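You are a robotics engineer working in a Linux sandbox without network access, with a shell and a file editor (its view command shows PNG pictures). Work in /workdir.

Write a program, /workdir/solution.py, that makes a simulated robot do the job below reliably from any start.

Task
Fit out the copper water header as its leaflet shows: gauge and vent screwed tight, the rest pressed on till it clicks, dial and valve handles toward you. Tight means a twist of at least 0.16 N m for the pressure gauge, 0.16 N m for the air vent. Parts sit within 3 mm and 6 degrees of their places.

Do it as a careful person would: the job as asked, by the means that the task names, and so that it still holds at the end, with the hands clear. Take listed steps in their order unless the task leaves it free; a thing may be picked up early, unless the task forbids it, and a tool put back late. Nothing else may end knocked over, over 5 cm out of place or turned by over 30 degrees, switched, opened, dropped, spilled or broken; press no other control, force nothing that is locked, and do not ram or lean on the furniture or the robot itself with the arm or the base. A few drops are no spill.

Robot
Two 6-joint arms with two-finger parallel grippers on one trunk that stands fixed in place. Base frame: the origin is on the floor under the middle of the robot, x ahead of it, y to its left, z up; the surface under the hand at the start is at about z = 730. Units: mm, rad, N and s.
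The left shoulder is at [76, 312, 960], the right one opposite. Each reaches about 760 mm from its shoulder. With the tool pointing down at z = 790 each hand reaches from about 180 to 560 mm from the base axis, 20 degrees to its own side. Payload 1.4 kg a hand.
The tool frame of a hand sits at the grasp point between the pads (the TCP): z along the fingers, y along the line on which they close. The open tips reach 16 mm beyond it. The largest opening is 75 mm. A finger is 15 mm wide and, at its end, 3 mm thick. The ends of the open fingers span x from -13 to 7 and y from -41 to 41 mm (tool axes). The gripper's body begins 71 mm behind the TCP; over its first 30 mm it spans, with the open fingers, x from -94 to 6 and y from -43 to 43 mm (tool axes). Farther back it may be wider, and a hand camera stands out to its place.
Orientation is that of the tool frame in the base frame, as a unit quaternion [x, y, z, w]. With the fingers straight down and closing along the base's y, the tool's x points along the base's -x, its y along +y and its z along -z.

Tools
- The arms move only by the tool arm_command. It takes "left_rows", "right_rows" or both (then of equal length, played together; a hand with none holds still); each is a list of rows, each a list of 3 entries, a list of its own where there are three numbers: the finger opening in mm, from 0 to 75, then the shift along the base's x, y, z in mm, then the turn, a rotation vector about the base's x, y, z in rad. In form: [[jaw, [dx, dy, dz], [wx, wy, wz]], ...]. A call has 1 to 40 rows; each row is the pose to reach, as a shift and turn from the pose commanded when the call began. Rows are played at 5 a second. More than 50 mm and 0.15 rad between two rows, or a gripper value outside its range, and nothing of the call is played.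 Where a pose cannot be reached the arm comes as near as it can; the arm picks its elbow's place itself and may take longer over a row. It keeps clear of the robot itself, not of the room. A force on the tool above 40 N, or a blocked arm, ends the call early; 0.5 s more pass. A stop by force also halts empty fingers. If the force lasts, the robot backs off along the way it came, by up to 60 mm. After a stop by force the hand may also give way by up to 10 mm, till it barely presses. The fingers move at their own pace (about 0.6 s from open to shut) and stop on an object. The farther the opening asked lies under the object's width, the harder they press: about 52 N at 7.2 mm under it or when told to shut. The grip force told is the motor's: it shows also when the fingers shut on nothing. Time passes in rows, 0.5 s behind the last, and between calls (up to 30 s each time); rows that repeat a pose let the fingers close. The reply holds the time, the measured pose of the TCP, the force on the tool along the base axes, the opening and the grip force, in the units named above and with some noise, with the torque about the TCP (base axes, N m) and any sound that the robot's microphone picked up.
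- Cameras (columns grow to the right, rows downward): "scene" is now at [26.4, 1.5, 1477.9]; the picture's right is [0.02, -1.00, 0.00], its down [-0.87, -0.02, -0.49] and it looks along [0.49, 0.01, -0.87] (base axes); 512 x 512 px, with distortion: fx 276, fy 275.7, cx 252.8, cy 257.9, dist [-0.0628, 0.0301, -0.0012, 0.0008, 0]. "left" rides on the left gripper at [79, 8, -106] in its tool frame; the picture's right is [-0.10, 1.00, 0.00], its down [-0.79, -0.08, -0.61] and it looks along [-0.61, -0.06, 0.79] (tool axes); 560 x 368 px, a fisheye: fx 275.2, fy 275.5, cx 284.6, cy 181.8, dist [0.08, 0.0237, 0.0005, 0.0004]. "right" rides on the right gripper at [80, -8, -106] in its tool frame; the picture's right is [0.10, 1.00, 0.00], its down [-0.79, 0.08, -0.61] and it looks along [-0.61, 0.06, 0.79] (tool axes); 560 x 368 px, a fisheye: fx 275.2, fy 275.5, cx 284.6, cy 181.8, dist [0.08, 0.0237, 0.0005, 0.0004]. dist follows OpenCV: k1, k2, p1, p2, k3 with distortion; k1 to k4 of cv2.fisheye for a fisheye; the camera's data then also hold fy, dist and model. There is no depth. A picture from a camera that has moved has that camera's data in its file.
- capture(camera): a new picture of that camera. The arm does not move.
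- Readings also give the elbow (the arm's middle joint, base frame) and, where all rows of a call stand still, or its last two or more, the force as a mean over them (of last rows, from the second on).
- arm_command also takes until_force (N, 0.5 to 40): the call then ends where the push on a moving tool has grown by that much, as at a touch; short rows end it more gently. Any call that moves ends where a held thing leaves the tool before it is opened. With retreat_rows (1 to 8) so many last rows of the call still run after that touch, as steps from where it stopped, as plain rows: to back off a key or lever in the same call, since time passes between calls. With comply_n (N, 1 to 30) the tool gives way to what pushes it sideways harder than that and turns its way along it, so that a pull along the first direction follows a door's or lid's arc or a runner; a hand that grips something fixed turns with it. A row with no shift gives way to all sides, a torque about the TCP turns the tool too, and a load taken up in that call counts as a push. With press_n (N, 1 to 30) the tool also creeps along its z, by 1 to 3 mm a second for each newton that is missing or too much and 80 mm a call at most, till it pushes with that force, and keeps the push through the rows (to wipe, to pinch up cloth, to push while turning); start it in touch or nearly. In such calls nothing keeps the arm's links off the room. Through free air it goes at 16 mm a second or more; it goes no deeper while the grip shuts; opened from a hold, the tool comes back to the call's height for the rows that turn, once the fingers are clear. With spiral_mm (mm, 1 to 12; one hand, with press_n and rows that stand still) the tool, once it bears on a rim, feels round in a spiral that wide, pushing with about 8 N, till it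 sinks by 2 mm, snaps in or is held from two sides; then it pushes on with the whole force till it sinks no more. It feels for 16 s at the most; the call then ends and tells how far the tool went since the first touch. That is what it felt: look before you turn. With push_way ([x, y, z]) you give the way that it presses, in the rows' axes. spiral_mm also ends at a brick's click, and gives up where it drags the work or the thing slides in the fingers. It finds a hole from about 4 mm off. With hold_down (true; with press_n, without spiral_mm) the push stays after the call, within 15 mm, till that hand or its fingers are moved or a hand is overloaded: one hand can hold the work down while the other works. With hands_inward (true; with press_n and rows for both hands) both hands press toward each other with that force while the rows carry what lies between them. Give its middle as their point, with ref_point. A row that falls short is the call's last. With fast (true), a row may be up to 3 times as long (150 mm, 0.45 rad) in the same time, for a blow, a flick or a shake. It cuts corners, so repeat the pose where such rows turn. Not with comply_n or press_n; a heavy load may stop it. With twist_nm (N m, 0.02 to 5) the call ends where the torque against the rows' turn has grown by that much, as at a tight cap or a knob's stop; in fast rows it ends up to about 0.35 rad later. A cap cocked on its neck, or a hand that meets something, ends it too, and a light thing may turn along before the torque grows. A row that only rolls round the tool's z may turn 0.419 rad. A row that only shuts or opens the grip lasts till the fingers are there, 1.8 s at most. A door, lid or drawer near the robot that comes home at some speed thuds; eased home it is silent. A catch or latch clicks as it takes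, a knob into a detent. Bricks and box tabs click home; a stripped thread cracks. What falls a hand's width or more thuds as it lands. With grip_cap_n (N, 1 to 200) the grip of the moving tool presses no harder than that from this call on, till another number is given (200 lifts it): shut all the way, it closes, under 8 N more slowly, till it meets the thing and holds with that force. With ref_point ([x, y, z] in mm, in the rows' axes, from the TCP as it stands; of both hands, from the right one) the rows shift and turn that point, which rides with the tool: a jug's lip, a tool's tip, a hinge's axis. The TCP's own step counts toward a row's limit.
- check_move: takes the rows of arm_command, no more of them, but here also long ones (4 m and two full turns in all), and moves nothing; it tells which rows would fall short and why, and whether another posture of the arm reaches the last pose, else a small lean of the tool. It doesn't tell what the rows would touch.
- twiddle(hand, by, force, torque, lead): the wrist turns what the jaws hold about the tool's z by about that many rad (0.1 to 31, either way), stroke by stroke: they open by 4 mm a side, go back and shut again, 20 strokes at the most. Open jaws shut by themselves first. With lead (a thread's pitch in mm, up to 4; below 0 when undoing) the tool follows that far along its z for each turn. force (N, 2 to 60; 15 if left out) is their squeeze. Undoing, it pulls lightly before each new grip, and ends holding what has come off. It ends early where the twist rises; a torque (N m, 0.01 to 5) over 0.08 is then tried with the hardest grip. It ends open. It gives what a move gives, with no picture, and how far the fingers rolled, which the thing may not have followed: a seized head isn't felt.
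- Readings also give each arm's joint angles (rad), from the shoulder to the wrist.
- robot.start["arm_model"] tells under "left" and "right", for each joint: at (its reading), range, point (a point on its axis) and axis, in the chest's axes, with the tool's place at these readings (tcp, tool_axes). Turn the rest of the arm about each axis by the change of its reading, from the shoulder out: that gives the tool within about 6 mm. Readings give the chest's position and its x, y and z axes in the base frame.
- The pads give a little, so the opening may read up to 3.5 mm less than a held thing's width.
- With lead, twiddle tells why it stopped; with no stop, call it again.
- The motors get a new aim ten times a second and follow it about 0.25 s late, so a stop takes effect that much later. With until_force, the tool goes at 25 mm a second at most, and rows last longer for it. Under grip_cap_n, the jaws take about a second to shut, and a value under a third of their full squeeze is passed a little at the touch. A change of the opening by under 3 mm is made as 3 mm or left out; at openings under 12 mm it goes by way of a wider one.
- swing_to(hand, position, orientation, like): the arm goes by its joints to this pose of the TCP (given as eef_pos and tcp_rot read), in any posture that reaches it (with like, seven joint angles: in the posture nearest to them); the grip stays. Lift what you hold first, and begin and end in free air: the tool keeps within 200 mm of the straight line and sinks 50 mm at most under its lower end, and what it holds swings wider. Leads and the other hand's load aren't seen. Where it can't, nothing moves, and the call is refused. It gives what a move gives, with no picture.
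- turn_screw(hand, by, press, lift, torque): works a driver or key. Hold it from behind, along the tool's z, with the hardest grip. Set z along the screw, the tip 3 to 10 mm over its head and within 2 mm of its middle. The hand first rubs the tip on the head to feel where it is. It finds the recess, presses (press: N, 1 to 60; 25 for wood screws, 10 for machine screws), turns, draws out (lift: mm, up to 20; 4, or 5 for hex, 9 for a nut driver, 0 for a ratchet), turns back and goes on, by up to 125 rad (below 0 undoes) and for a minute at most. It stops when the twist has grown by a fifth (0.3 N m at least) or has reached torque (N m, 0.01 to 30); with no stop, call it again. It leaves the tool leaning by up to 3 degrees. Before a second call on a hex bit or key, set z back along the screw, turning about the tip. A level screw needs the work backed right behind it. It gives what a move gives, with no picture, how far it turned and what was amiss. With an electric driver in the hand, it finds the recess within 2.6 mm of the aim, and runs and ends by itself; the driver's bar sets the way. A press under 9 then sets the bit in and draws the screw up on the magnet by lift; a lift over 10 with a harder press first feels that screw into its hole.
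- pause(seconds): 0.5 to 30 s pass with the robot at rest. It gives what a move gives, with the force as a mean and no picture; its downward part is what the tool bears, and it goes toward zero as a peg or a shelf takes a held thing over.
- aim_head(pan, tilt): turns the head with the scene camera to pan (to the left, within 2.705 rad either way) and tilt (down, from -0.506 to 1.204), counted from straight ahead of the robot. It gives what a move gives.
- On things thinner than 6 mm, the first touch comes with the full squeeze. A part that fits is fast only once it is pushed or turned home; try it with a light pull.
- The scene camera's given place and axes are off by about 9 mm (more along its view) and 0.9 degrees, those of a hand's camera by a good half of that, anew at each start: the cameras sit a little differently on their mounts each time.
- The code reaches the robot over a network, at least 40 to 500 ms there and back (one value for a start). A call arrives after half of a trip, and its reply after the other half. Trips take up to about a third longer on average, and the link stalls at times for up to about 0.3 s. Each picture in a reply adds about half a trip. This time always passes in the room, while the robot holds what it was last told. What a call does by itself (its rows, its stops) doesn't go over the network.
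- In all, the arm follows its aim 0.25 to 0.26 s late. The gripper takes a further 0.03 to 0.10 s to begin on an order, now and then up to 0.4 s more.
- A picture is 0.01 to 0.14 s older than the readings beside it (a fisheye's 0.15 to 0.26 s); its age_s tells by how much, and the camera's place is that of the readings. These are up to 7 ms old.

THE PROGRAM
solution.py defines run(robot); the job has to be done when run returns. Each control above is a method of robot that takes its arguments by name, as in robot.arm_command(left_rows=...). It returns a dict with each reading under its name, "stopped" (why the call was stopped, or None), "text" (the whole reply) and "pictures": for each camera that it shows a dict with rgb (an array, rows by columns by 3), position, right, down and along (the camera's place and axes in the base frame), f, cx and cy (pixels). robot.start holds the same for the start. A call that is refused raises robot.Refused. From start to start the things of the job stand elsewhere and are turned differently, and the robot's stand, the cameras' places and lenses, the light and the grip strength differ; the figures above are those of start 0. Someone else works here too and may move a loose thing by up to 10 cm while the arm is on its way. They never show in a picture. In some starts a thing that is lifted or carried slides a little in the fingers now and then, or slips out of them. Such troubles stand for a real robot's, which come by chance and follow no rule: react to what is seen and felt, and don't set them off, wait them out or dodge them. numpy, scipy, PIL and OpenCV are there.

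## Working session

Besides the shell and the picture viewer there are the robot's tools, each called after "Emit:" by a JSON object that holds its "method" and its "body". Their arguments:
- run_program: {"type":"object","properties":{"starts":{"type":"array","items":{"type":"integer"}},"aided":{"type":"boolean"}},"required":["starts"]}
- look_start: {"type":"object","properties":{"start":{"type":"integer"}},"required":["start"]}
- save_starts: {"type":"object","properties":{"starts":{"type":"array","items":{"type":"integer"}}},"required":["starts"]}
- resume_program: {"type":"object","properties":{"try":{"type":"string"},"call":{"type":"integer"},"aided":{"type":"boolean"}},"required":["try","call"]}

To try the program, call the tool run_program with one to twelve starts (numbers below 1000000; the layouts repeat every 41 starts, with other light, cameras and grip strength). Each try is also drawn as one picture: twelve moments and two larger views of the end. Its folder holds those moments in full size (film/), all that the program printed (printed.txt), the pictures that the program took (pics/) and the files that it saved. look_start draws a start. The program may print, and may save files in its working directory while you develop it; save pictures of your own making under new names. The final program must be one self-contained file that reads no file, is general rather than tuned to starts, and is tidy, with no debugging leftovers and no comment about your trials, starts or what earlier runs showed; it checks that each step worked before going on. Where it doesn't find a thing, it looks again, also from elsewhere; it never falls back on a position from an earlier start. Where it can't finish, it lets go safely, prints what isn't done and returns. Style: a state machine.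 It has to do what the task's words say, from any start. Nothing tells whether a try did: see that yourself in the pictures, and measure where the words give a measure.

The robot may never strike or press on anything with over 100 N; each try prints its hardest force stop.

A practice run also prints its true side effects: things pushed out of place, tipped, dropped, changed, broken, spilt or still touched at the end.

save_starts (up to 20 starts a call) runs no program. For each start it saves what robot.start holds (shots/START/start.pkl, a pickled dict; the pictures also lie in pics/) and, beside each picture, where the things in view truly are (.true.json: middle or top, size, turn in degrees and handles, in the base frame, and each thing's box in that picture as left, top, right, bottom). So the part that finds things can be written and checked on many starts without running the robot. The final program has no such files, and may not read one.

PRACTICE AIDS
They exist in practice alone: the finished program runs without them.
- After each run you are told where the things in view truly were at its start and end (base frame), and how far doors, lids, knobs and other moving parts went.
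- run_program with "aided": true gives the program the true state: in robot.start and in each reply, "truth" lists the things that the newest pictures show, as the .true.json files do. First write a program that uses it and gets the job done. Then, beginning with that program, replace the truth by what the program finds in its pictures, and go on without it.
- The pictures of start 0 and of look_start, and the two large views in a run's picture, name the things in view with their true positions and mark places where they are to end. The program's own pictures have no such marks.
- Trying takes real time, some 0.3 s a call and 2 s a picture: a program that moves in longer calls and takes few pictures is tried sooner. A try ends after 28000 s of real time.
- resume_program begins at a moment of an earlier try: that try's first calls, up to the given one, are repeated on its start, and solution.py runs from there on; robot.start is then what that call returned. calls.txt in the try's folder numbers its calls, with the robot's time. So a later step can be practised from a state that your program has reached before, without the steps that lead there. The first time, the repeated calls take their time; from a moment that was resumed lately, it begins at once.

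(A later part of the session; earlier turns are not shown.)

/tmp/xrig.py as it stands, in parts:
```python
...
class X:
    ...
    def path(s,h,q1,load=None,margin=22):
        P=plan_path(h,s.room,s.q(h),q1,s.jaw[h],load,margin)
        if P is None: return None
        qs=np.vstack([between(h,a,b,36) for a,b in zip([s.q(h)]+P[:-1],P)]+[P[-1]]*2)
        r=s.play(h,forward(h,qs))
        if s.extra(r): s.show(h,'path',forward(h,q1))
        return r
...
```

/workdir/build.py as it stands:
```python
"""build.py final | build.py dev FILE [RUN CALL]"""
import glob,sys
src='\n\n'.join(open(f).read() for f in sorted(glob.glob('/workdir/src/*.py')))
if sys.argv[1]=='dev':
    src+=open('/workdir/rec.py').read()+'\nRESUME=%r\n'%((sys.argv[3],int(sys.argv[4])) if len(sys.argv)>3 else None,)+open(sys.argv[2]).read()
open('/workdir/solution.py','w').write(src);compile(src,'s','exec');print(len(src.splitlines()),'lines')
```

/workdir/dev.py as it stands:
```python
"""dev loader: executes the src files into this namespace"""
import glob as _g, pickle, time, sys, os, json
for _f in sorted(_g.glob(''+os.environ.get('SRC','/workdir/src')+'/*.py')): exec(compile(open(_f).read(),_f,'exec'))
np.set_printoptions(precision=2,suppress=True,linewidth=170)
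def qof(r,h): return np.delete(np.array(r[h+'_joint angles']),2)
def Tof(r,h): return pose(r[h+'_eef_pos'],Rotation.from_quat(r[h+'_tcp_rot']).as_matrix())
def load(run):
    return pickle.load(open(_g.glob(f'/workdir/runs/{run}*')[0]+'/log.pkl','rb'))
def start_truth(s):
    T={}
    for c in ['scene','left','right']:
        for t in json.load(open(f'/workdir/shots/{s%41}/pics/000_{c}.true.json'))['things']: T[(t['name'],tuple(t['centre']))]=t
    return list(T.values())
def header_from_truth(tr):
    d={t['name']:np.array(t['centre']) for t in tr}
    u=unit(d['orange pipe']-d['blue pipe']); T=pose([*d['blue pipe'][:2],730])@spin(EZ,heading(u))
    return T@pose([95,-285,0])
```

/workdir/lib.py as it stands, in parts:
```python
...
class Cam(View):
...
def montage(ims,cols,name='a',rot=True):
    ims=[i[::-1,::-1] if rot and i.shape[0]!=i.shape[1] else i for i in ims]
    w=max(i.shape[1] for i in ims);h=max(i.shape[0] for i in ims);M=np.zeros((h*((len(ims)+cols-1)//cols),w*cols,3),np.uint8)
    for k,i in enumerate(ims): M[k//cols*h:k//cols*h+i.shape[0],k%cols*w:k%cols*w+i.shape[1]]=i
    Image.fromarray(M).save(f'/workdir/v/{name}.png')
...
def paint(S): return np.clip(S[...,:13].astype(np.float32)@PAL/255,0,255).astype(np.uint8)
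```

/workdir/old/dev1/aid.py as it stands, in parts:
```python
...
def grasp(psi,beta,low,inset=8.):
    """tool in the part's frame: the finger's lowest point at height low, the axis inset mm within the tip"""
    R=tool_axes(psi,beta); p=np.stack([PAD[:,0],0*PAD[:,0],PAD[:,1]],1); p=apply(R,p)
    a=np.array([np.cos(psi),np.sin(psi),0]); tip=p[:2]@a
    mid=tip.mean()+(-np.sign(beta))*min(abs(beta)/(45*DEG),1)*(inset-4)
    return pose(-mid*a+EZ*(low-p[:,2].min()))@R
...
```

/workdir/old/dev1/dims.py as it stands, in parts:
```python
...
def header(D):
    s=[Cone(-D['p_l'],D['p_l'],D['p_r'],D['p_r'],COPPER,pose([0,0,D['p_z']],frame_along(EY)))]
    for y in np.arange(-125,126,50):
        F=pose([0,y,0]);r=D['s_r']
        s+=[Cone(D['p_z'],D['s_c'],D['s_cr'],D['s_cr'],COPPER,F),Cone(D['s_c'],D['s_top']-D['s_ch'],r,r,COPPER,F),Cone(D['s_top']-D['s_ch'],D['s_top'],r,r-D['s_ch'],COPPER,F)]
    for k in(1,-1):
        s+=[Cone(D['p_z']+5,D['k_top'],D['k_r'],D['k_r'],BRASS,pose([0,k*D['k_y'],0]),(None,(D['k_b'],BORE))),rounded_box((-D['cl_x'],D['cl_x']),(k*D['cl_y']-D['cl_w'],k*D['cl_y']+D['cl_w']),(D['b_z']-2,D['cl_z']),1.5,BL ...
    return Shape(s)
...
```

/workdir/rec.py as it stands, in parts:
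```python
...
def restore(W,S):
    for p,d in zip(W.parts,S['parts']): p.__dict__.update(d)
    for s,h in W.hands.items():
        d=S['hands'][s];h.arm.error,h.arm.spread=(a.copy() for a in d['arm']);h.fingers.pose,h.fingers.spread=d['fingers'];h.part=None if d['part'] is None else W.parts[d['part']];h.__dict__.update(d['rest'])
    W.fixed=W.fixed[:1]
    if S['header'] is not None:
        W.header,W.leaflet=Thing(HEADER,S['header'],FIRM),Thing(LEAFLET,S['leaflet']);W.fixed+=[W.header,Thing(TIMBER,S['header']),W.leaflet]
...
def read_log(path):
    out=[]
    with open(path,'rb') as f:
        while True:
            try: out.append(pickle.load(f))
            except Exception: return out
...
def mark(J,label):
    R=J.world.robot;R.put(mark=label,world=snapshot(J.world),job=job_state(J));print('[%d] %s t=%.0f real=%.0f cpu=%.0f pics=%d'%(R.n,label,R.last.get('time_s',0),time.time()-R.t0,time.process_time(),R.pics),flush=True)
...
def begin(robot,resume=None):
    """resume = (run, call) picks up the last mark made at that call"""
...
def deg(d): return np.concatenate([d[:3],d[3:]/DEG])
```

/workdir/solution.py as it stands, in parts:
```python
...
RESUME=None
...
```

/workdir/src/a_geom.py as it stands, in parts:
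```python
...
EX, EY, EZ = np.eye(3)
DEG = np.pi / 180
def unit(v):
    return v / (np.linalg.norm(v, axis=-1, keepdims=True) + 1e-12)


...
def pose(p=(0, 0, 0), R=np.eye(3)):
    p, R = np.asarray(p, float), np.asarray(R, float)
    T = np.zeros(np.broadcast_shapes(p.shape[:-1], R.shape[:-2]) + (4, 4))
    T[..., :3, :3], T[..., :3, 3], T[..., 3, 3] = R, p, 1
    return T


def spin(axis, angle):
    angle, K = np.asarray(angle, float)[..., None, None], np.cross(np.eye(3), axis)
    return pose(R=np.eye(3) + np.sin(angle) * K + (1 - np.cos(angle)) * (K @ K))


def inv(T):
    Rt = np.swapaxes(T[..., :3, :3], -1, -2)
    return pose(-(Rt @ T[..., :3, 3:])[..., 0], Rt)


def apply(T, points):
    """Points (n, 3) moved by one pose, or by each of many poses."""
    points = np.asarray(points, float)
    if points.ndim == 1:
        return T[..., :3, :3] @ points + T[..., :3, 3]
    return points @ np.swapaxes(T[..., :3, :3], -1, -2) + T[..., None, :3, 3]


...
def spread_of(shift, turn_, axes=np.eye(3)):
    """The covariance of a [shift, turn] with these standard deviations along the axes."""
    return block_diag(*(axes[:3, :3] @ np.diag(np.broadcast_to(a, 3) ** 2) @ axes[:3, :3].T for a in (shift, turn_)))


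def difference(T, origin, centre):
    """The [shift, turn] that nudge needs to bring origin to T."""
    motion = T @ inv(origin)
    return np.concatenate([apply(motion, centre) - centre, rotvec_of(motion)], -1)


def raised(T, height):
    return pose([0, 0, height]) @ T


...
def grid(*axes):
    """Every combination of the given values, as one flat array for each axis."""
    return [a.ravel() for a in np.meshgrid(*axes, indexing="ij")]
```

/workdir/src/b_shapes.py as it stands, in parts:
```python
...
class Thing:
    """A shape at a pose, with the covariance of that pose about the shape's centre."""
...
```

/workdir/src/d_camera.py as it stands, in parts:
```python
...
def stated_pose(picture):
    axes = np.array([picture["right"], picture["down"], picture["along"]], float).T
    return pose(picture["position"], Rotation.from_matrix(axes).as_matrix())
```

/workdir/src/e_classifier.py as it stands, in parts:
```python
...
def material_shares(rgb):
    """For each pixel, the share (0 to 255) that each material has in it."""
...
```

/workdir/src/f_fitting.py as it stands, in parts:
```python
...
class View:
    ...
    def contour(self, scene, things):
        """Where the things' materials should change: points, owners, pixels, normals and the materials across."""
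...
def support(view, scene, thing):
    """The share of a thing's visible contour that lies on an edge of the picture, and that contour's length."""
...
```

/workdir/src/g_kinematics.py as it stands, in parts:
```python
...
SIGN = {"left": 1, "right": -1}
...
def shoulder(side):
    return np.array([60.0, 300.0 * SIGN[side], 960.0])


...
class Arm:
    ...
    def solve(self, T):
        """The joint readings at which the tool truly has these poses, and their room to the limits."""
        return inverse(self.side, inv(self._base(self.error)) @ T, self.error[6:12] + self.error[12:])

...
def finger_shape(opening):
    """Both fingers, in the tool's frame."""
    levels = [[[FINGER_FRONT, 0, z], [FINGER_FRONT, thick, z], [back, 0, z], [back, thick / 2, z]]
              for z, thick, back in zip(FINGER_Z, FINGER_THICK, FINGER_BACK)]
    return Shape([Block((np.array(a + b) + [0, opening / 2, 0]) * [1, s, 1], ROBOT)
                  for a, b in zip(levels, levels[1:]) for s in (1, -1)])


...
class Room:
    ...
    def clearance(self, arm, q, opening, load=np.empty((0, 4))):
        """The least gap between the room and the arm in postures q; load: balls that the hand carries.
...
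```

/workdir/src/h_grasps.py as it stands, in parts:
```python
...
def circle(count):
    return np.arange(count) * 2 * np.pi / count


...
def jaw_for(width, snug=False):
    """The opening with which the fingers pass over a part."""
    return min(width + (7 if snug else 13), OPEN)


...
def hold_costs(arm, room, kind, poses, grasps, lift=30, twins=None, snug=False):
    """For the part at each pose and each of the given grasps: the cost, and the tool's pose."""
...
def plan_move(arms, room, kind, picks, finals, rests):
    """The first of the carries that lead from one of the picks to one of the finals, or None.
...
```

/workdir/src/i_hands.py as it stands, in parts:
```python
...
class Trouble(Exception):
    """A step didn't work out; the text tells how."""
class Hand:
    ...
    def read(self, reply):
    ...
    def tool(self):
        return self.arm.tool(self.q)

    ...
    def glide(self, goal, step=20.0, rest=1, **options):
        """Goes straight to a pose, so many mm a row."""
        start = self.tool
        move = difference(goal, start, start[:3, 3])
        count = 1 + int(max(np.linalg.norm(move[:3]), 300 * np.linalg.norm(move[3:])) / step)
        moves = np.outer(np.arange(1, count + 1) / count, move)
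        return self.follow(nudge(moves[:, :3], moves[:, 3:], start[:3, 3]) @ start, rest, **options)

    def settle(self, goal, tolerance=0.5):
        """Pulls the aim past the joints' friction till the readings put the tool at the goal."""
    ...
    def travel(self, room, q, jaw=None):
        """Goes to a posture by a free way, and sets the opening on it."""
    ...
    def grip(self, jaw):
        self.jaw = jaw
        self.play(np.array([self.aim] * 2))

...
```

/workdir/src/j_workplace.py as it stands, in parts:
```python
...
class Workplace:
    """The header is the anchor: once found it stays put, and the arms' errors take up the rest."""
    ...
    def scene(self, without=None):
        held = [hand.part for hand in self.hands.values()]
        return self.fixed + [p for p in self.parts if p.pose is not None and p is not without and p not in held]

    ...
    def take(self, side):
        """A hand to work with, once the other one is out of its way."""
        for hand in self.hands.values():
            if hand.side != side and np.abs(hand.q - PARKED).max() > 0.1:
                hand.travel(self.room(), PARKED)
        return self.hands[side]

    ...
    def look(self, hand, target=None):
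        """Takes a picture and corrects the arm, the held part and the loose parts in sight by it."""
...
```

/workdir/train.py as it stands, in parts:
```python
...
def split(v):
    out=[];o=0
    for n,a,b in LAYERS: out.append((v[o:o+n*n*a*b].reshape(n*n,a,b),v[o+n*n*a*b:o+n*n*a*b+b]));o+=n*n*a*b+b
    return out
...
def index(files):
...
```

Emit:
{"method": "run_program", "body": {"starts": [30,21,3,4,18,26], "aided": true}}

```text
start 30: the program ran to its end; ended at 60 s after 25 calls; force stops 0; side effects: none; picture: runs/015_start30/film.png
truly, at the start (base frame, mm): red valve middle [294.0, 123.0, 741.0], turned -156.0 degrees; red pipe middle [415.0, 215.0, 781.0], turned 90.0 degrees; blue valve middle [522.0, -61.0, 741.0], turned 4.0 degrees; blue pipe middle [315.0, 215.0, 781.0], turned 90.0 degrees; white valve middle [511.0, -193.0, 741.0], turned -126.0 degrees; white pipe middle [365.0, 215.0, 781.0], turned 90.0 degrees; orange valve middle [305.0, -81.0, 741.0], turned 72.0 degrees; orange pipe middle [465.0, 215.0, 781.0], turned 90.0 degrees; stop cap middle [501.0, 38.0, 745.0], turned 157.0 degrees; stop cap middle [303.0, -293.0, 745.0], turned -104.0 degrees; pressure gauge middle [274.0, -171.0, 741.0], turned -58.0 degrees; air vent middle [327.0, -231.0, 746.0], turned 177.0 degrees; thumb nut middle [305.0, 335.0, 737.0], turned 90.0 degrees; thumb nut middle [375.0, 335.0, 737.0], turned 90.0 degrees; red crank middle [485.0, 328.0, 745.0], turned -90.0 degrees
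truly, at the end (base frame, mm): red valve middle [294.0, 123.0, 741.0], turned -156.0 degrees; red pipe middle [415.0, 215.0, 781.0], turned 90.0 degrees; blue valve middle [522.0, -61.0, 741.0], turned 4.0 degrees; blue pipe middle [315.0, 215.0, 781.0], turned 90.0 degrees; white valve middle [511.0, -193.0, 741.0], turned -126.0 degrees; white pipe middle [365.0, 215.0, 781.0], turned 90.0 degrees; orange valve middle [305.0, -81.0, 741.0], turned 72.0 degrees; orange pipe middle [465.0, 215.0, 781.0], turned 90.0 degrees; stop cap middle [501.0, 38.0, 745.0], turned 157.0 degrees; stop cap middle [303.0, -293.0, 745.0], turned -104.0 degrees; pressure gauge middle [274.0, -171.0, 741.0], turned -58.0 degrees; air vent middle [327.0, -231.0, 746.0], turned 177.0 degrees; leaflet middle [705.0, 2.0, 863.0], turned -88.0 degrees; clear cover middle [270.0, 508.0, 746.0], turned -90.0 degrees
[4] oriented t=15 real=18 cpu=5 pics=1
[25] surveyed t=59 real=163 cpu=50 pics=11
[('air vent', 0.89), ('pressure gauge', 0.85), ('outer stop cap', 0.82), ('inner stop cap', 0.87), ('orange valve', 0.72), ('white valve', 0.75), ('blue valve', 0.66), ('red valve', 0.81), ('orange pipe', 0.88), ('white pipe', 0.0), ('blue pipe', 0.26), ('red pipe', 0.81)]

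start 21: the program ran to its end; ended at 102 s after 29 calls; force stops 0; side effects: none; picture: runs/015_start21/film.png
truly, at the start (base frame, mm): red valve middle [426.0, -475.0, 741.0], turned -114.0 degrees; red pipe middle [481.0, -248.0, 781.0], turned 45.0 degrees; blue valve middle [302.0, -325.0, 741.0], turned 151.0 degrees; blue pipe middle [410.0, -177.0, 781.0], turned 45.0 degrees; white valve middle [468.0, -365.0, 741.0], turned 121.0 degrees; white pipe middle [445.0, -212.0, 781.0], turned 45.0 degrees; orange valve middle [331.0, -179.0, 741.0], turned 58.0 degrees; orange pipe middle [516.0, -283.0, 781.0], turned 45.0 degrees; stop cap middle [367.0, -515.0, 745.0], turned -82.0 degrees; stop cap middle [232.0, -371.0, 745.0], turned -120.0 degrees; pressure gauge middle [243.0, -518.0, 779.0], turned -167.0 degrees; air vent middle [299.0, -545.0, 746.0], turned -87.0 degrees; thumb nut middle [488.0, -85.0, 737.0], turned 45.0 degrees; thumb nut middle [537.0, -134.0, 737.0], turned 45.0 degrees; clear cover middle [585.0, 62.0, 746.0], turned -135.0 degrees; leaflet middle [507.0, -625.0, 863.0], turned -134.0 degrees
truly, at the end (base frame, mm): red valve middle [426.0, -475.0, 741.0], turned -114.0 degrees; red pipe middle [481.0, -248.0, 781.0], turned 45.0 degrees; blue valve middle [302.0, -325.0, 741.0], turned 151.0 degrees; blue pipe middle [410.0, -177.0, 781.0], turned 45.0 degrees; white valve middle [468.0, -365.0, 741.0], turned 121.0 degrees; white pipe middle [445.0, -212.0, 781.0], turned 45.0 degrees; orange valve middle [331.0, -179.0, 741.0], turned 58.0 degrees; orange pipe middle [516.0, -283.0, 781.0], turned 45.0 degrees; stop cap middle [367.0, -515.0, 745.0], turned -82.0 degrees; stop cap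 middle [232.0, -371.0, 745.0], turned -120.0 degrees; pressure gauge middle [243.0, -518.0, 779.0], turned -167.0 degrees; air vent middle [299.0, -545.0, 746.0], turned -87.0 degrees; leaflet middle [507.0, -625.0, 863.0], turned -134.0 degrees
[4] oriented t=16 real=18 cpu=5 pics=1
[29] surveyed t=101 real=207 cpu=56 pics=10
[('air vent', 0.87), ('pressure gauge', 0.53), ('outer stop cap', 0.84), ('inner stop cap', 0.85), ('orange valve', 0.73), ('white valve', 0.69), ('blue valve', 0.77), ('red valve', 0.77), ('orange pipe', 0.79), ('white pipe', 0.79), ('blue pipe', 0.79), ('red pipe', 0.8)]

start 3: the program ran to its end; ended at 67 s after 25 calls; force stops 0; side effects: none; picture: runs/015_start3/film.png
truly, at the start (base frame, mm): red valve middle [533.0, -308.0, 741.0], turned -49.0 degrees; red pipe middle [465.0, 215.0, 781.0], turned 90.0 degrees; blue valve middle [325.0, -21.0, 741.0], turned -159.0 degrees; blue pipe middle [365.0, 215.0, 781.0], turned 90.0 degrees; white valve middle [579.0, -339.0, 741.0], turned 16.0 degrees; white pipe middle [415.0, 215.0, 781.0], turned 90.0 degrees; orange valve middle [339.0, -118.0, 741.0], turned 1.0 degrees; orange pipe middle [515.0, 215.0, 781.0], turned 90.0 degrees; stop cap middle [396.0, -161.0, 745.0], turned 52.0 degrees; stop cap middle [543.0, -105.0, 745.0], turned -99.0 degrees; pressure gauge middle [596.0, -287.0, 741.0], turned -113.0 degrees; air vent middle [421.0, -314.0, 746.0], turned -84.0 degrees; thumb nut middle [355.0, 335.0, 737.0], turned 90.0 degrees; thumb nut middle [425.0, 335.0, 737.0], turned 90.0 degrees; red crank middle [535.0, 327.0, 745.0], turned -90.0 degrees
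truly, at the end (base frame, mm): red valve middle [533.0, -308.0, 741.0], turned -49.0 degrees; red pipe middle [465.0, 215.0, 781.0], turned 90.0 degrees; blue valve middle [325.0, -21.0, 741.0], turned -159.0 degrees; blue pipe middle [365.0, 215.0, 781.0], turned 90.0 degrees; white valve middle [579.0, -339.0, 741.0], turned 16.0 degrees; white pipe middle [415.0, 215.0, 781.0], turned 90.0 degrees; orange valve middle [339.0, -118.0, 741.0], turned 1.0 degrees; orange pipe middle [515.0, 215.0, 781.0], turned 90.0 degrees; stop cap middle [396.0, -161.0, 745.0], turned 52.0 degrees; stop cap middle [543.0, -105.0, 745.0], turned -99.0 degrees; pressure gauge middle [596.0, -287.0, 741.0], turned -113.0 degrees; air vent middle [421.0, -314.0, 746.0], turned -84.0 degrees; leaflet middle [734.0, -70.0, 863.0], turned -90.0 degrees; clear cover middle [320.0, 507.0, 746.0], turned -90.0 degrees
[4] oriented t=16 real=18 cpu=6 pics=1
[25] surveyed t=67 real=195 cpu=65 pics=11
[('air vent', 0.77), ('pressure gauge', 0.76), ('outer stop cap', 0.83), ('inner stop cap', 0.78), ('orange valve', 0.79), ('white valve', 0.54), ('blue valve', 0.69), ('red valve', 0.75), ('orange pipe', 0.78), ('white pipe', 0.45), ('blue pipe', 0.71), ('red pipe', 0.85)]

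start 4: the program ran to its end; ended at 60 s after 25 calls; force stops 0; side effects: none; picture: runs/015_start4/film.png
truly, at the start (base frame, mm): red valve middle [501.0, 136.0, 741.0], turned -26.0 degrees; red pipe middle [565.0, 315.0, 781.0], turned 90.0 degrees; blue valve middle [453.0, 223.0, 741.0], turned -179.0 degrees; blue pipe middle [465.0, 315.0, 781.0], turned 90.0 degrees; white valve middle [378.0, -216.0, 741.0], turned 153.0 degrees; white pipe middle [515.0, 315.0, 781.0], turned 90.0 degrees; orange valve middle [419.0, -12.0, 741.0], turned 90.0 degrees; orange pipe middle [615.0, 315.0, 781.0], turned 90.0 degrees; stop cap middle [421.0, 135.0, 745.0], turned -43.0 degrees; stop cap middle [679.0, 100.0, 745.0], turned 155.0 degrees; pressure gauge middle [453.0, -204.0, 741.0], turned 77.0 degrees; air vent middle [473.0, -65.0, 746.0], turned 57.0 degrees; thumb nut middle [455.0, 435.0, 737.0], turned 90.0 degrees; thumb nut middle [525.0, 435.0, 737.0], turned 90.0 degrees
truly, at the end (base frame, mm): red valve middle [501.0, 136.0, 741.0], turned -26.0 degrees; red pipe middle [565.0, 315.0, 781.0], turned 90.0 degrees; blue valve middle [453.0, 223.0, 741.0], turned -179.0 degrees; blue pipe middle [465.0, 315.0, 781.0], turned 90.0 degrees; white valve middle [378.0, -216.0, 741.0], turned 153.0 degrees; white pipe middle [515.0, 315.0, 781.0], turned 90.0 degrees; orange valve middle [419.0, -12.0, 741.0], turned 90.0 degrees; orange pipe middle [615.0, 315.0, 781.0], turned 90.0 degrees; stop cap middle [421.0, 135.0, 745.0], turned -43.0 degrees; stop cap middle [679.0, 100.0, 745.0], turned 155.0 degrees; pressure gauge middle [453.0, -204.0, 741.0], turned 77.0 degrees; air vent middle [473.0, -65.0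, 746.0], turned 57.0 degrees; leaflet middle [829.0, -30.0, 863.0], turned -91.0 degrees
[4] oriented t=15 real=18 cpu=5 pics=1
[25] surveyed t=59 real=205 cpu=65 pics=11
[('air vent', 0.93), ('pressure gauge', 0.62), ('outer stop cap', 0.79), ('inner stop cap', 0.77), ('orange valve', 0.72), ('white valve', 0.62), ('blue valve', 0.66), ('red valve', 0.83), ('orange pipe', 0.8), ('white pipe', 0.62), ('blue pipe', 0.84), ('red pipe', 0.85)]

start 18: the program ran to its end; ended at 62 s after 25 calls; force stops 0; side effects: none; picture: runs/015_start18/film.png
truly, at the start (base frame, mm): red valve middle [365.0, -320.0, 741.0], turned -175.0 degrees; red pipe middle [515.0, 165.0, 781.0], turned 90.0 degrees; blue valve middle [591.0, 121.0, 743.0], turned 58.0 degrees; blue pipe middle [415.0, 165.0, 781.0], turned 90.0 degrees; white valve middle [354.0, 17.0, 741.0], turned 80.0 degrees; white pipe middle [465.0, 165.0, 781.0], turned 90.0 degrees; orange valve middle [435.0, 47.0, 741.0], turned -136.0 degrees; orange pipe middle [565.0, 165.0, 781.0], turned 90.0 degrees; stop cap middle [439.0, -100.0, 745.0], turned -121.0 degrees; stop cap middle [383.0, -78.0, 745.0], turned -39.0 degrees; pressure gauge middle [585.0, -171.0, 741.0], turned 78.0 degrees; air vent middle [625.0, -431.0, 746.0], turned 1.0 degrees; clear cover middle [370.0, 458.0, 746.0], turned -90.0 degrees; thumb nut middle [405.0, 285.0, 737.0], turned 90.0 degrees; turntable base middle [485.0, 458.0, 758.0], turned -90.0 degrees; thumb nut middle [475.0, 285.0, 737.0], turned 90.0 degrees
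truly, at the end (base frame, mm): red valve middle [365.0, -320.0, 741.0], turned -175.0 degrees; red pipe middle [515.0, 165.0, 781.0], turned 90.0 degrees; blue valve middle [591.0, 121.0, 743.0], turned 58.0 degrees; blue pipe middle [415.0, 165.0, 781.0], turned 90.0 degrees; white valve middle [354.0, 17.0, 741.0], turned 80.0 degrees; white pipe middle [465.0, 165.0, 781.0], turned 90.0 degrees; orange valve middle [435.0, 47.0, 741.0], turned -136.0 degrees; orange pipe middle [565.0, 165.0, 781.0], turned 90.0 degrees; stop cap middle [439.0, -100.0, 745.0], turned -121.0 degrees; stop cap middle [383.0, -78.0, 745.0], turned -39.0 degrees; pressure gauge middle [585.0, -171.0, 741.0], turned 78.0 degrees; air vent middle [625.0, -431.0, 746.0], turned 1.0 degrees; leaflet middle [804.0, -117.0, 863.0], turned -86.0 degrees; clear cover middle [370.0, 458.0, 746.0], turned -90.0 degrees
[4] oriented t=14 real=17 cpu=5 pics=1
[25] surveyed t=62 real=189 cpu=55 pics=11
[('air vent', 0.81), ('pressure gauge', 0.94), ('outer stop cap', 0.82), ('inner stop cap', 0.87), ('orange valve', 0.78), ('white valve', 0.78), ('blue valve', 0.68), ('red valve', 0.77), ('orange pipe', 0.76), ('white pipe', 0.64), ('blue pipe', 0.82), ('red pipe', 0.8)]

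start 26: the program ran to its end; ended at 58 s after 25 calls; force stops 0; side effects: none; picture: runs/015_start26/film.png
truly, at the start (base frame, mm): red valve middle [399.0, -127.0, 741.0], turned 179.0 degrees; red pipe middle [515.0, 215.0, 781.0], turned 90.0 degrees; blue valve middle [320.0, 94.0, 741.0], turned 54.0 degrees; blue pipe middle [415.0, 215.0, 781.0], turned 90.0 degrees; white valve middle [298.0, -90.0, 741.0], turned -141.0 degrees; white pipe middle [465.0, 215.0, 781.0], turned 90.0 degrees; orange valve middle [363.0, -241.0, 741.0], turned 156.0 degrees; orange pipe middle [565.0, 215.0, 781.0], turned 90.0 degrees; stop cap middle [615.0, 60.0, 745.0], turned -26.0 degrees; stop cap middle [399.0, 9.0, 745.0], turned -154.0 degrees; pressure gauge middle [543.0, -297.0, 753.0], turned 8.0 degrees; air vent middle [437.0, -134.0, 746.0], turned -179.0 degrees; clear cover middle [370.0, 507.0, 746.0], turned -90.0 degrees; thumb nut middle [405.0, 335.0, 737.0], turned 90.0 degrees; turntable base middle [485.0, 507.0, 758.0], turned -90.0 degrees; thumb nut middle [475.0, 335.0, 737.0], turned 90.0 degrees
truly, at the end (base frame, mm): red valve middle [399.0, -127.0, 741.0], turned 179.0 degrees; red pipe middle [515.0, 215.0, 781.0], turned 90.0 degrees; blue valve middle [320.0, 94.0, 741.0], turned 54.0 degrees; blue pipe middle [415.0, 215.0, 781.0], turned 90.0 degrees; white valve middle [298.0, -90.0, 741.0], turned -141.0 degrees; white pipe middle [465.0, 215.0, 781.0], turned 90.0 degrees; orange valve middle [363.0, -241.0, 741.0], turned 156.0 degrees; orange pipe middle [565.0, 215.0, 781.0], turned 90.0 degrees; stop cap middle [615.0, 60.0, 745.0], turned -26.0 degrees; stop cap middle [399.0, 9.0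, 745.0], turned -154.0 degrees; pressure gauge middle [543.0, -297.0, 753.0], turned 8.0 degrees; air vent middle [437.0, -134.0, 746.0], turned -179.0 degrees; leaflet middle [796.0, -86.0, 863.0], turned -76.0 degrees; clear cover middle [370.0, 507.0, 746.0], turned -90.0 degrees
[4] oriented t=15 real=19 cpu=7 pics=1
[25] surveyed t=58 real=193 cpu=65 pics=11
[('air vent', 0.73), ('pressure gauge', 0.56), ('outer stop cap', 0.85), ('inner stop cap', 0.88), ('orange valve', 0.8), ('white valve', 0.6), ('blue valve', 0.74), ('red valve', 0.83), ('orange pipe', 0.75), ('white pipe', 0.58), ('blue pipe', 0.73), ('red pipe', 0.82)]
```

```bash
cd /workdir; cat >> lib.py <<'E'
exec(open('/workdir/rec.py').read())
class Fake:
    Refused=RuntimeError
    def __init__(s,start): s.start=start
    def capture(s,camera): return {'pictures':{camera:s.p}}
    def aim_head(s,**k): pass
def rundir(run): return sorted(glob.glob(f'/workdir/runs/{run}*'))[0] if not os.path.isdir(f'/workdir/runs/{run}') else f'/workdir/runs/{run}'
import glob
def reclog(run): return read_log(rundir(run)+'/rec.pkl')
def pic_of(e):
    p=dict(next(iter(e['reply']['pictures'].values())));p['rgb']=cv2.imdecode(p['rgb'],1);return p
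def looks(L):
    """list of dict(n,p,side,before,after,view)"""
    out=[]
    for e in L:
        if e.get('call')=='capture': out.append(dict(n=e['n'],e=e,side=e['args']['camera'],before=e['before'],after=None,view=None))
        elif 'view' in e and out: out[-1].update(after=e['world'],view=e['view'])
    return out
def world_of(L,S):
    W=Workplace(Fake(L[0]['start']));restore(W,S);return W
def cam_of(W,k,p=None):
    p=p or pic_of(k['e'])
    if k['side']=='scene': return Cam(p,stated_pose(p))
    h=W.hands[k['side']];v=Cam(p,k['view']);v.riders=[Thing(finger_shape(round(h.width,1)),h.fingers.pose)]
    return v
E
cat > lv.py <<'E'
"""lv.py RUN cols scale n... [f] [p] [c=l,t,r,b]: looks (by call number) with overlay; f = use final parts; p = painted; r = raw"""
from lib import *
L=reclog(sys.argv[1]);K=looks(L);cols,sc=int(sys.argv[2]),float(sys.argv[3]);A=sys.argv[4:];ns=[int(a) for a in A if a.isdigit()]
for a in A:
    if '-' in a and a[0].isdigit(): lo,hi=map(int,a.split('-'));ns+=list(range(lo,hi+1))
crop=[list(map(int,a[2:].split(','))) for a in A if a.startswith('c=')]
last=[e['world'] for e in L if 'world' in e][-1];ims=[]
for k in K:
    if ns and k['n'] not in ns or (k['side']=='scene' and not ns): continue
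    W=world_of(L,k['after'] or k['before']);p=pic_of(k['e'])
    if 'f' in A:
        for q,d in zip(W.parts,last['parts']): q.__dict__.update(d)
    v=cam_of(W,k,p);scene=W.scene();h=W.hands.get(k['side'])
    if h and h.part: scene=scene+[Thing(h.part.shape,v.pose@h.fingers.pose@inv(h.grasp))]
    rgb=paint(material_shares(p['rgb'])) if 'p' in A else p['rgb']
    im=cv2.resize(rgb,None,fx=sc,fy=sc,interpolation=cv2.INTER_CUBIC)
    if 'r' not in A and len(scene)>1:
        px=v.contour(scene,scene[1:])[2];q=np.rint((px+.5)*sc-.5).astype(int);im[q[:,1],q[:,0]]=(0,255,0)
    if h: im=np.ascontiguousarray(im[::-1,::-1])
    if crop: l,t,r,b=(int(c*sc) for c in crop[0]);im=np.ascontiguousarray(im[t:b,l:r])
    cv2.putText(im,'%d %s'%(k['n'],k['side'][0]),(5,20),0,.7,(255,0,255),2);ims.append(im)
montage(ims,cols,'a',False)
E
./py lv.py 015_start30 3 1.2 f
```

```text
(no output)
```

View /workdir/v/a.png

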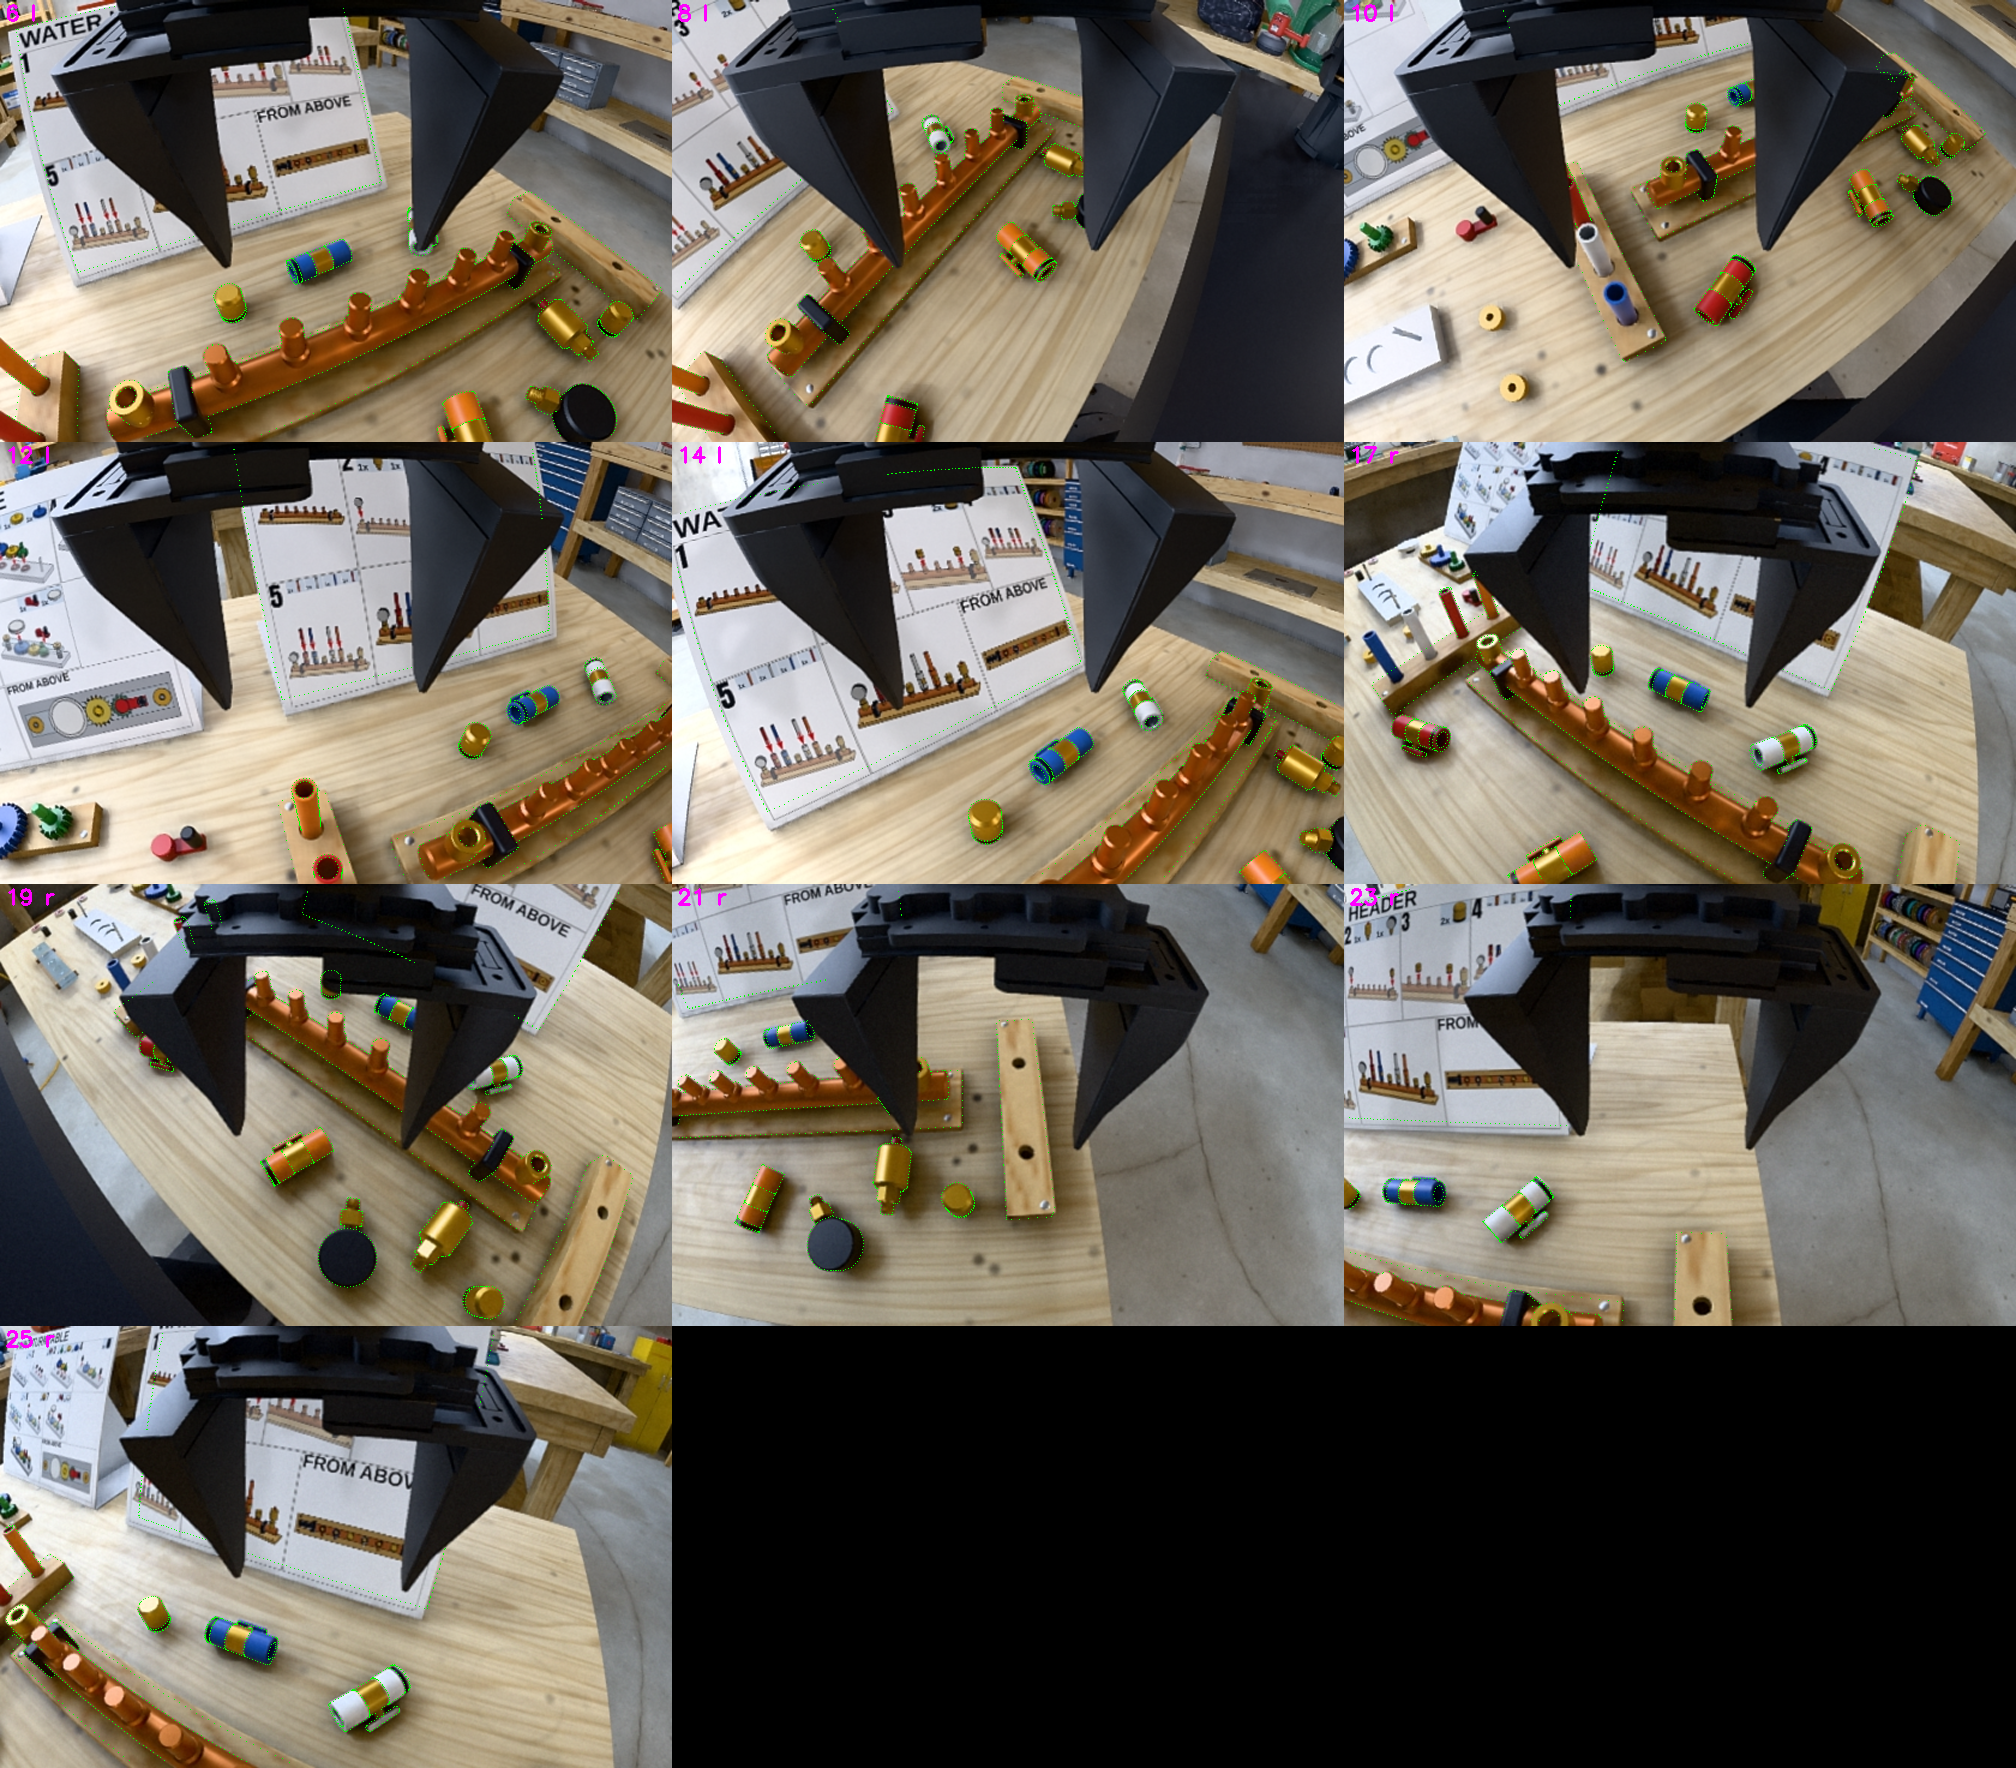

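```bash
cd /workdir; cat >> src/k_job.py <<'E'

    def spots(self, room, count=5):
        """Free places on the bench before the header that the arms reach well."""
        x, y = grid(np.arange(-180, -70, 15), np.arange(-240, 241, 20))
        points = apply(self.world.header.pose, np.stack([x, y, 0 * x + 15], 1))
        free = room.gaps(points, 45.0)
        strain = np.stack([np.abs(np.linalg.norm((points - shoulder(s))[:, :2], axis=1) - 400) for s in SIGN], 1)
        costs, spots = np.where(free > 0, strain.min(1) + 0.4 * strain.max(1) - 4 * free, np.inf), []
        while len(spots) < count and np.isfinite(costs.min()):
            spots.append(points[costs.argmin()] - 15 * EZ)
            costs[np.linalg.norm(points - points[costs.argmin()], axis=1) < 75] = np.inf
        return spots

    def way_in(self, hand, goal, jaw):
        """The direction from which the open fingers best come to a pose."""
        room, back = self.world.room(), -goal[:3, 2]
        ways = unit(np.array([back + EZ, back, EZ]))
        q, ok = hand.arm.solve(pose(ways[:, None] * np.array([8, 16, 30, 45])[:, None]) @ goal)
        gaps = np.where(ok > 0.01, room.clearance(hand.arm, q, jaw), -99).min(1)
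        return ways[np.argmax(np.minimum(gaps, 3))]

    def take_hold(self, hand, part, grasp, width, snug=False):
        """Brings the open fingers round a part, guided by their camera, and shuts them."""
        world, jaw = self.world, jaw_for(width, snug)
        way = self.way_in(hand, part.pose @ grasp, jaw)
        hand.travel(world.room(), hand.arm.solve(pose(45 * way) @ part.pose @ grasp)[0], jaw)
        for distance in (12, 0):
            view = world.look(hand, part)
            print("  approach", support(view, world.scene(), part), deg(difference(hand.tool, part.pose @ grasp, hand.tool[:3, 3])))
            goal = pose(distance * way) @ part.pose @ grasp
            hand.glide(goal, 12)
            hand.settle(goal, 0.8 if distance == 0 else 2)
        hand.grip(0)
        print("  width", hand.width, hand.force)
        if abs(hand.width - width + 1) > 3:
            raise Trouble("the fingers didn't get the %s" % part.name)
        hand.part, hand.grasp = part, grasp

    def bring(self, hand, goal, tolerance=0.7, tries=5):
        """Steers the held part to a pose till a picture shows it there."""
        for _ in range(tries):
            hand.glide(goal @ hand.grasp, 12)
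            hand.settle(goal @ hand.grasp)
            self.world.look(hand)
            miss = difference(hand.tool @ inv(hand.grasp), goal, goal[:3, 3])
            print("  bring", deg(miss), "%.2f" % hand.sure)
            if np.linalg.norm(miss[:2]) < tolerance and abs(miss[2]) < 1.5 and np.linalg.norm(miss[3:]) < 1.5 * DEG:
                return True
        return False
E
cat > t/x2.py <<'E'
def tru(J,name):
    return [(t['centre'],t['yaw'],t['tilt'],t['foot_top_z']) for t in (J.world.robot.truth or {}).get('things',[]) if name in t['name']] if isinstance(J.world.robot.truth,dict) else [(t['centre'],t['yaw'],t['tilt'],t['foot_top_z']) for t in (J.world.robot.truth or []) if name in t['name']]
def rel(J,hand,part):
    return deg(difference(hand.tool@inv(hand.grasp),J.world.header.pose@part.place,apply(J.world.header.pose,part.place[:3,3])))
def fetch(J,part,side,leanmax=50,twins=None):
    W=J.world;hand=W.take(side);k=part.kind;room=W.room(part);allg=np.arange(len(k.grasps));goal=W.header.pose@part.place
    pc,PT=hold_costs(hand.arm,room,k,part.pose[None],allg);fc,FT=hold_costs(hand.arm,room,k,goal[None],allg,45,twins)
    c=pc[0]+fc[0]+np.where(k.leans<leanmax*DEG,k.leans**2,np.inf);g=c.argmin();print('grasp',g,c[g],k.leans[g]/DEG,k.widths[g],k.plain[g])
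    J.take_hold(hand,part,inv(part.pose)@PT[0,g],k.widths[g])
    hand.glide(raised(hand.tool,35),12);W.look(hand);print('held',deg(difference(hand.grasp,inv(part.pose)@PT[0,g],hand.grasp[:3,3])),hand.sure,tru(J,part.name))
    goal=FT[0,g]@inv(inv(part.pose)@PT[0,g])
    hand.travel(W.room(),hand.arm.solve(raised(goal,40)@hand.grasp)[0]);W.look(hand)
    return hand,goal
def run(robot):
    J=begin(robot,RESUME);W=J.world;part=W.parts[0]
    hand,goal=fetch(J,part,'right');J.goal=goal
    J.bring(hand,raised(goal,14));print(tru(J,'vent'));mark(J,'above')
    for i in range(9):
        z=12-2*i;ok=hand.glide(raised(goal,z)@hand.grasp,3,2);print(z,ok,rel(J,hand,part),hand.force,hand.moment,hand.sounds)
        if i%2==0: W.look(hand);print('   seen',rel(J,hand,part),tru(J,'vent'))
    mark(J,'in')
E
./py build.py dev t/x2.py 015_start30 25; tail -3 runs/015_start30/calls.txt
```

```text
2174 lines
23 56.7 s capture
24 59.4 s arm_command
25 59.5 s capture
```

Emit:
{"method": "resume_program", "body": {"try": "015_start30", "call": 25, "aided": true}}

```text
start 30: the program crashed; ended at 66 s after 1 calls; force stops 0; side effects: none; picture: runs/016_start30/film.png
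truly, at the start (base frame, mm): red valve middle [294.0, 123.0, 741.0], turned -156.0 degrees; red pipe middle [415.0, 215.0, 781.0], turned 90.0 degrees; blue valve middle [522.0, -61.0, 741.0], turned 4.0 degrees; blue pipe middle [315.0, 215.0, 781.0], turned 90.0 degrees; white valve middle [511.0, -193.0, 741.0], turned -126.0 degrees; white pipe middle [365.0, 215.0, 781.0], turned 90.0 degrees; orange valve middle [305.0, -81.0, 741.0], turned 72.0 degrees; orange pipe middle [465.0, 215.0, 781.0], turned 90.0 degrees; stop cap middle [501.0, 38.0, 745.0], turned 157.0 degrees; stop cap middle [303.0, -293.0, 745.0], turned -104.0 degrees; pressure gauge middle [274.0, -171.0, 741.0], turned -58.0 degrees; air vent middle [327.0, -231.0, 746.0], turned 177.0 degrees; thumb nut middle [305.0, 335.0, 737.0], turned 90.0 degrees; thumb nut middle [375.0, 335.0, 737.0], turned 90.0 degrees; red crank middle [485.0, 328.0, 745.0], turned -90.0 degrees
truly, at the end (base frame, mm): red valve middle [294.0, 123.0, 741.0], turned -156.0 degrees; red pipe middle [415.0, 215.0, 781.0], turned 90.0 degrees; blue valve middle [522.0, -61.0, 741.0], turned 4.0 degrees; blue pipe middle [315.0, 215.0, 781.0], turned 90.0 degrees; white valve middle [511.0, -193.0, 741.0], turned -126.0 degrees; white pipe middle [365.0, 215.0, 781.0], turned 90.0 degrees; orange valve middle [305.0, -81.0, 741.0], turned 72.0 degrees; orange pipe middle [465.0, 215.0, 781.0], turned 90.0 degrees; stop cap middle [501.0, 38.0, 745.0], turned 157.0 degrees; stop cap middle [303.0, -293.0, 745.0], turned -104.0 degrees; pressure gauge middle [274.0, -171.0, 741.0], turned -58.0 degrees; air vent middle [327.0, -231.0, 746.0], turned 177.0 degrees; leaflet middle [705.0, 2.0, 863.0], turned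 -88.0 degrees; clear cover middle [270.0, 508.0, 746.0], turned -90.0 degrees
grasp 0 inf 0.00011459347208369784 31.8 True
Traceback (most recent call last):
  File "solution.py", line 2169, in run
    hand,goal=fetch(J,part,'right');J.goal=goal
              ~~~~~^^^^^^^^^^^^^^^^
  File "solution.py", line 2162, in fetch
    J.take_hold(hand,part,inv(part.pose)@PT[0,g],k.widths[g])
    ~~~~~~~~~~~^^^^^^^^^^^^^^^^^^^^^^^^^^^^^^^^^^^^^^^^^^^^^^
  File "solution.py", line 1552, in take_hold
    hand.travel(world.room(), hand.arm.solve(pose(45 * way) @ part.pose @ grasp)[0], jaw)
    ~~~~~~~~~~~^^^^^^^^^^^^^^^^^^^^^^^^^^^^^^^^^^^^^^^^^^^^^^^^^^^^^^^^^^^^^^^^^^^^^^^^^^
  File "solution.py", line 1198, in travel
    raise Trouble("the %s arm was stopped on its way" % self.side)
<run_path>.Trouble: the right arm was stopped on its way
```

```bash
cd /workdir; cat >> src/k_job.py <<'E'

    def let_go(self, hand, width):
        """Opens the fingers and draws them off the part, which stays where it is."""
        part, jaw = hand.part, jaw_for(width)
        part.pose, part.spread = hand.tool @ inv(hand.grasp), spread_of(2, 3 * DEG)
        hand.grip(jaw)
        hand.part = None
        hand.glide(pose(45 * self.way_in(hand, hand.tool, jaw)) @ hand.tool, 15)
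        return self.world.look(hand, part)
E
python - <<'E'
p='/workdir/t/x2.py'; s=open(p).read()
a=s.index('def fetch');b=s.index('def run')
s=s[:a]+'''def fetch(J,part,leanmax=50,twins=None,sides=tuple(SIGN)):
    W=J.world;k=part.kind;allg=np.arange(len(k.grasps));place=W.header.pose@part.place;arms={s:W.hands[s].arm for s in sides}
    while True:
        room=W.room(part)
        P={s:hold_costs(a,room,k,part.pose[None],allg,45 if k.name=='pipe' else 30) for s,a in arms.items()};F={s:hold_costs(a,room,k,place[None],allg,45,twins) for s,a in arms.items()}
        rests=np.array([pose(s)@spin(EZ,a)@r for s in J.spots(room) for r in k.rests for a in (circle(16)[:1] if len(k.twins)>1 and r[2,2]>.9 else circle(16))])
        cost,side,g,rest=plan_move(arms,room,k,{s:P[s][0][0] for s in arms},{s:F[s][0][0]+np.where(k.leans<leanmax*DEG,k.leans**2,np.inf) for s in arms},rests)
        print('plan',part.name,cost,side,g,k.leans[g]/DEG,k.widths[g],k.plain[g],rest is not None and (rest[:3,3],rest[:3,2]))
        hand=W.take(side);grasp=inv(part.pose)@P[side][1][0,g]
        J.take_hold(hand,part,grasp,k.widths[g])
        hand.glide(raised(hand.tool,35),12);W.look(hand);print('held',deg(difference(hand.grasp,grasp,hand.grasp[:3,3])),hand.sure,tru(J,part.name))
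        goal=(F[side][1][0,g] if rest is None else hold_costs(hand.arm,room,k,rest[None],[g])[1][0,0])@inv(grasp)
        hand.travel(W.room(),hand.arm.solve(raised(goal,40 if rest is None else 25)@hand.grasp)[0]);W.look(hand)
        if rest is None: return hand,goal
        hand.glide(goal@hand.grasp,8);hand.settle(goal@hand.grasp);print(' down',hand.force)
        v=J.let_go(hand,k.widths[g]);print(' put',support(v,W.scene(),part),deg(difference(part.pose,goal,part.centre)),tru(J,part.name))
'''+s[b:].replace("fetch(J,part,'right')","fetch(J,part,sides=['right'])")
open(p,'w').write(s)
a=s.index('def run'); open('/workdir/t/xl.py','w').write(s[:a]); open(p,'w').write("exec(open('/workdir/t/xl.py').read())\n"+s[a:])
E
./py build.py dev t/x2.py 015_start30 25
```

```text
2171 lines
```

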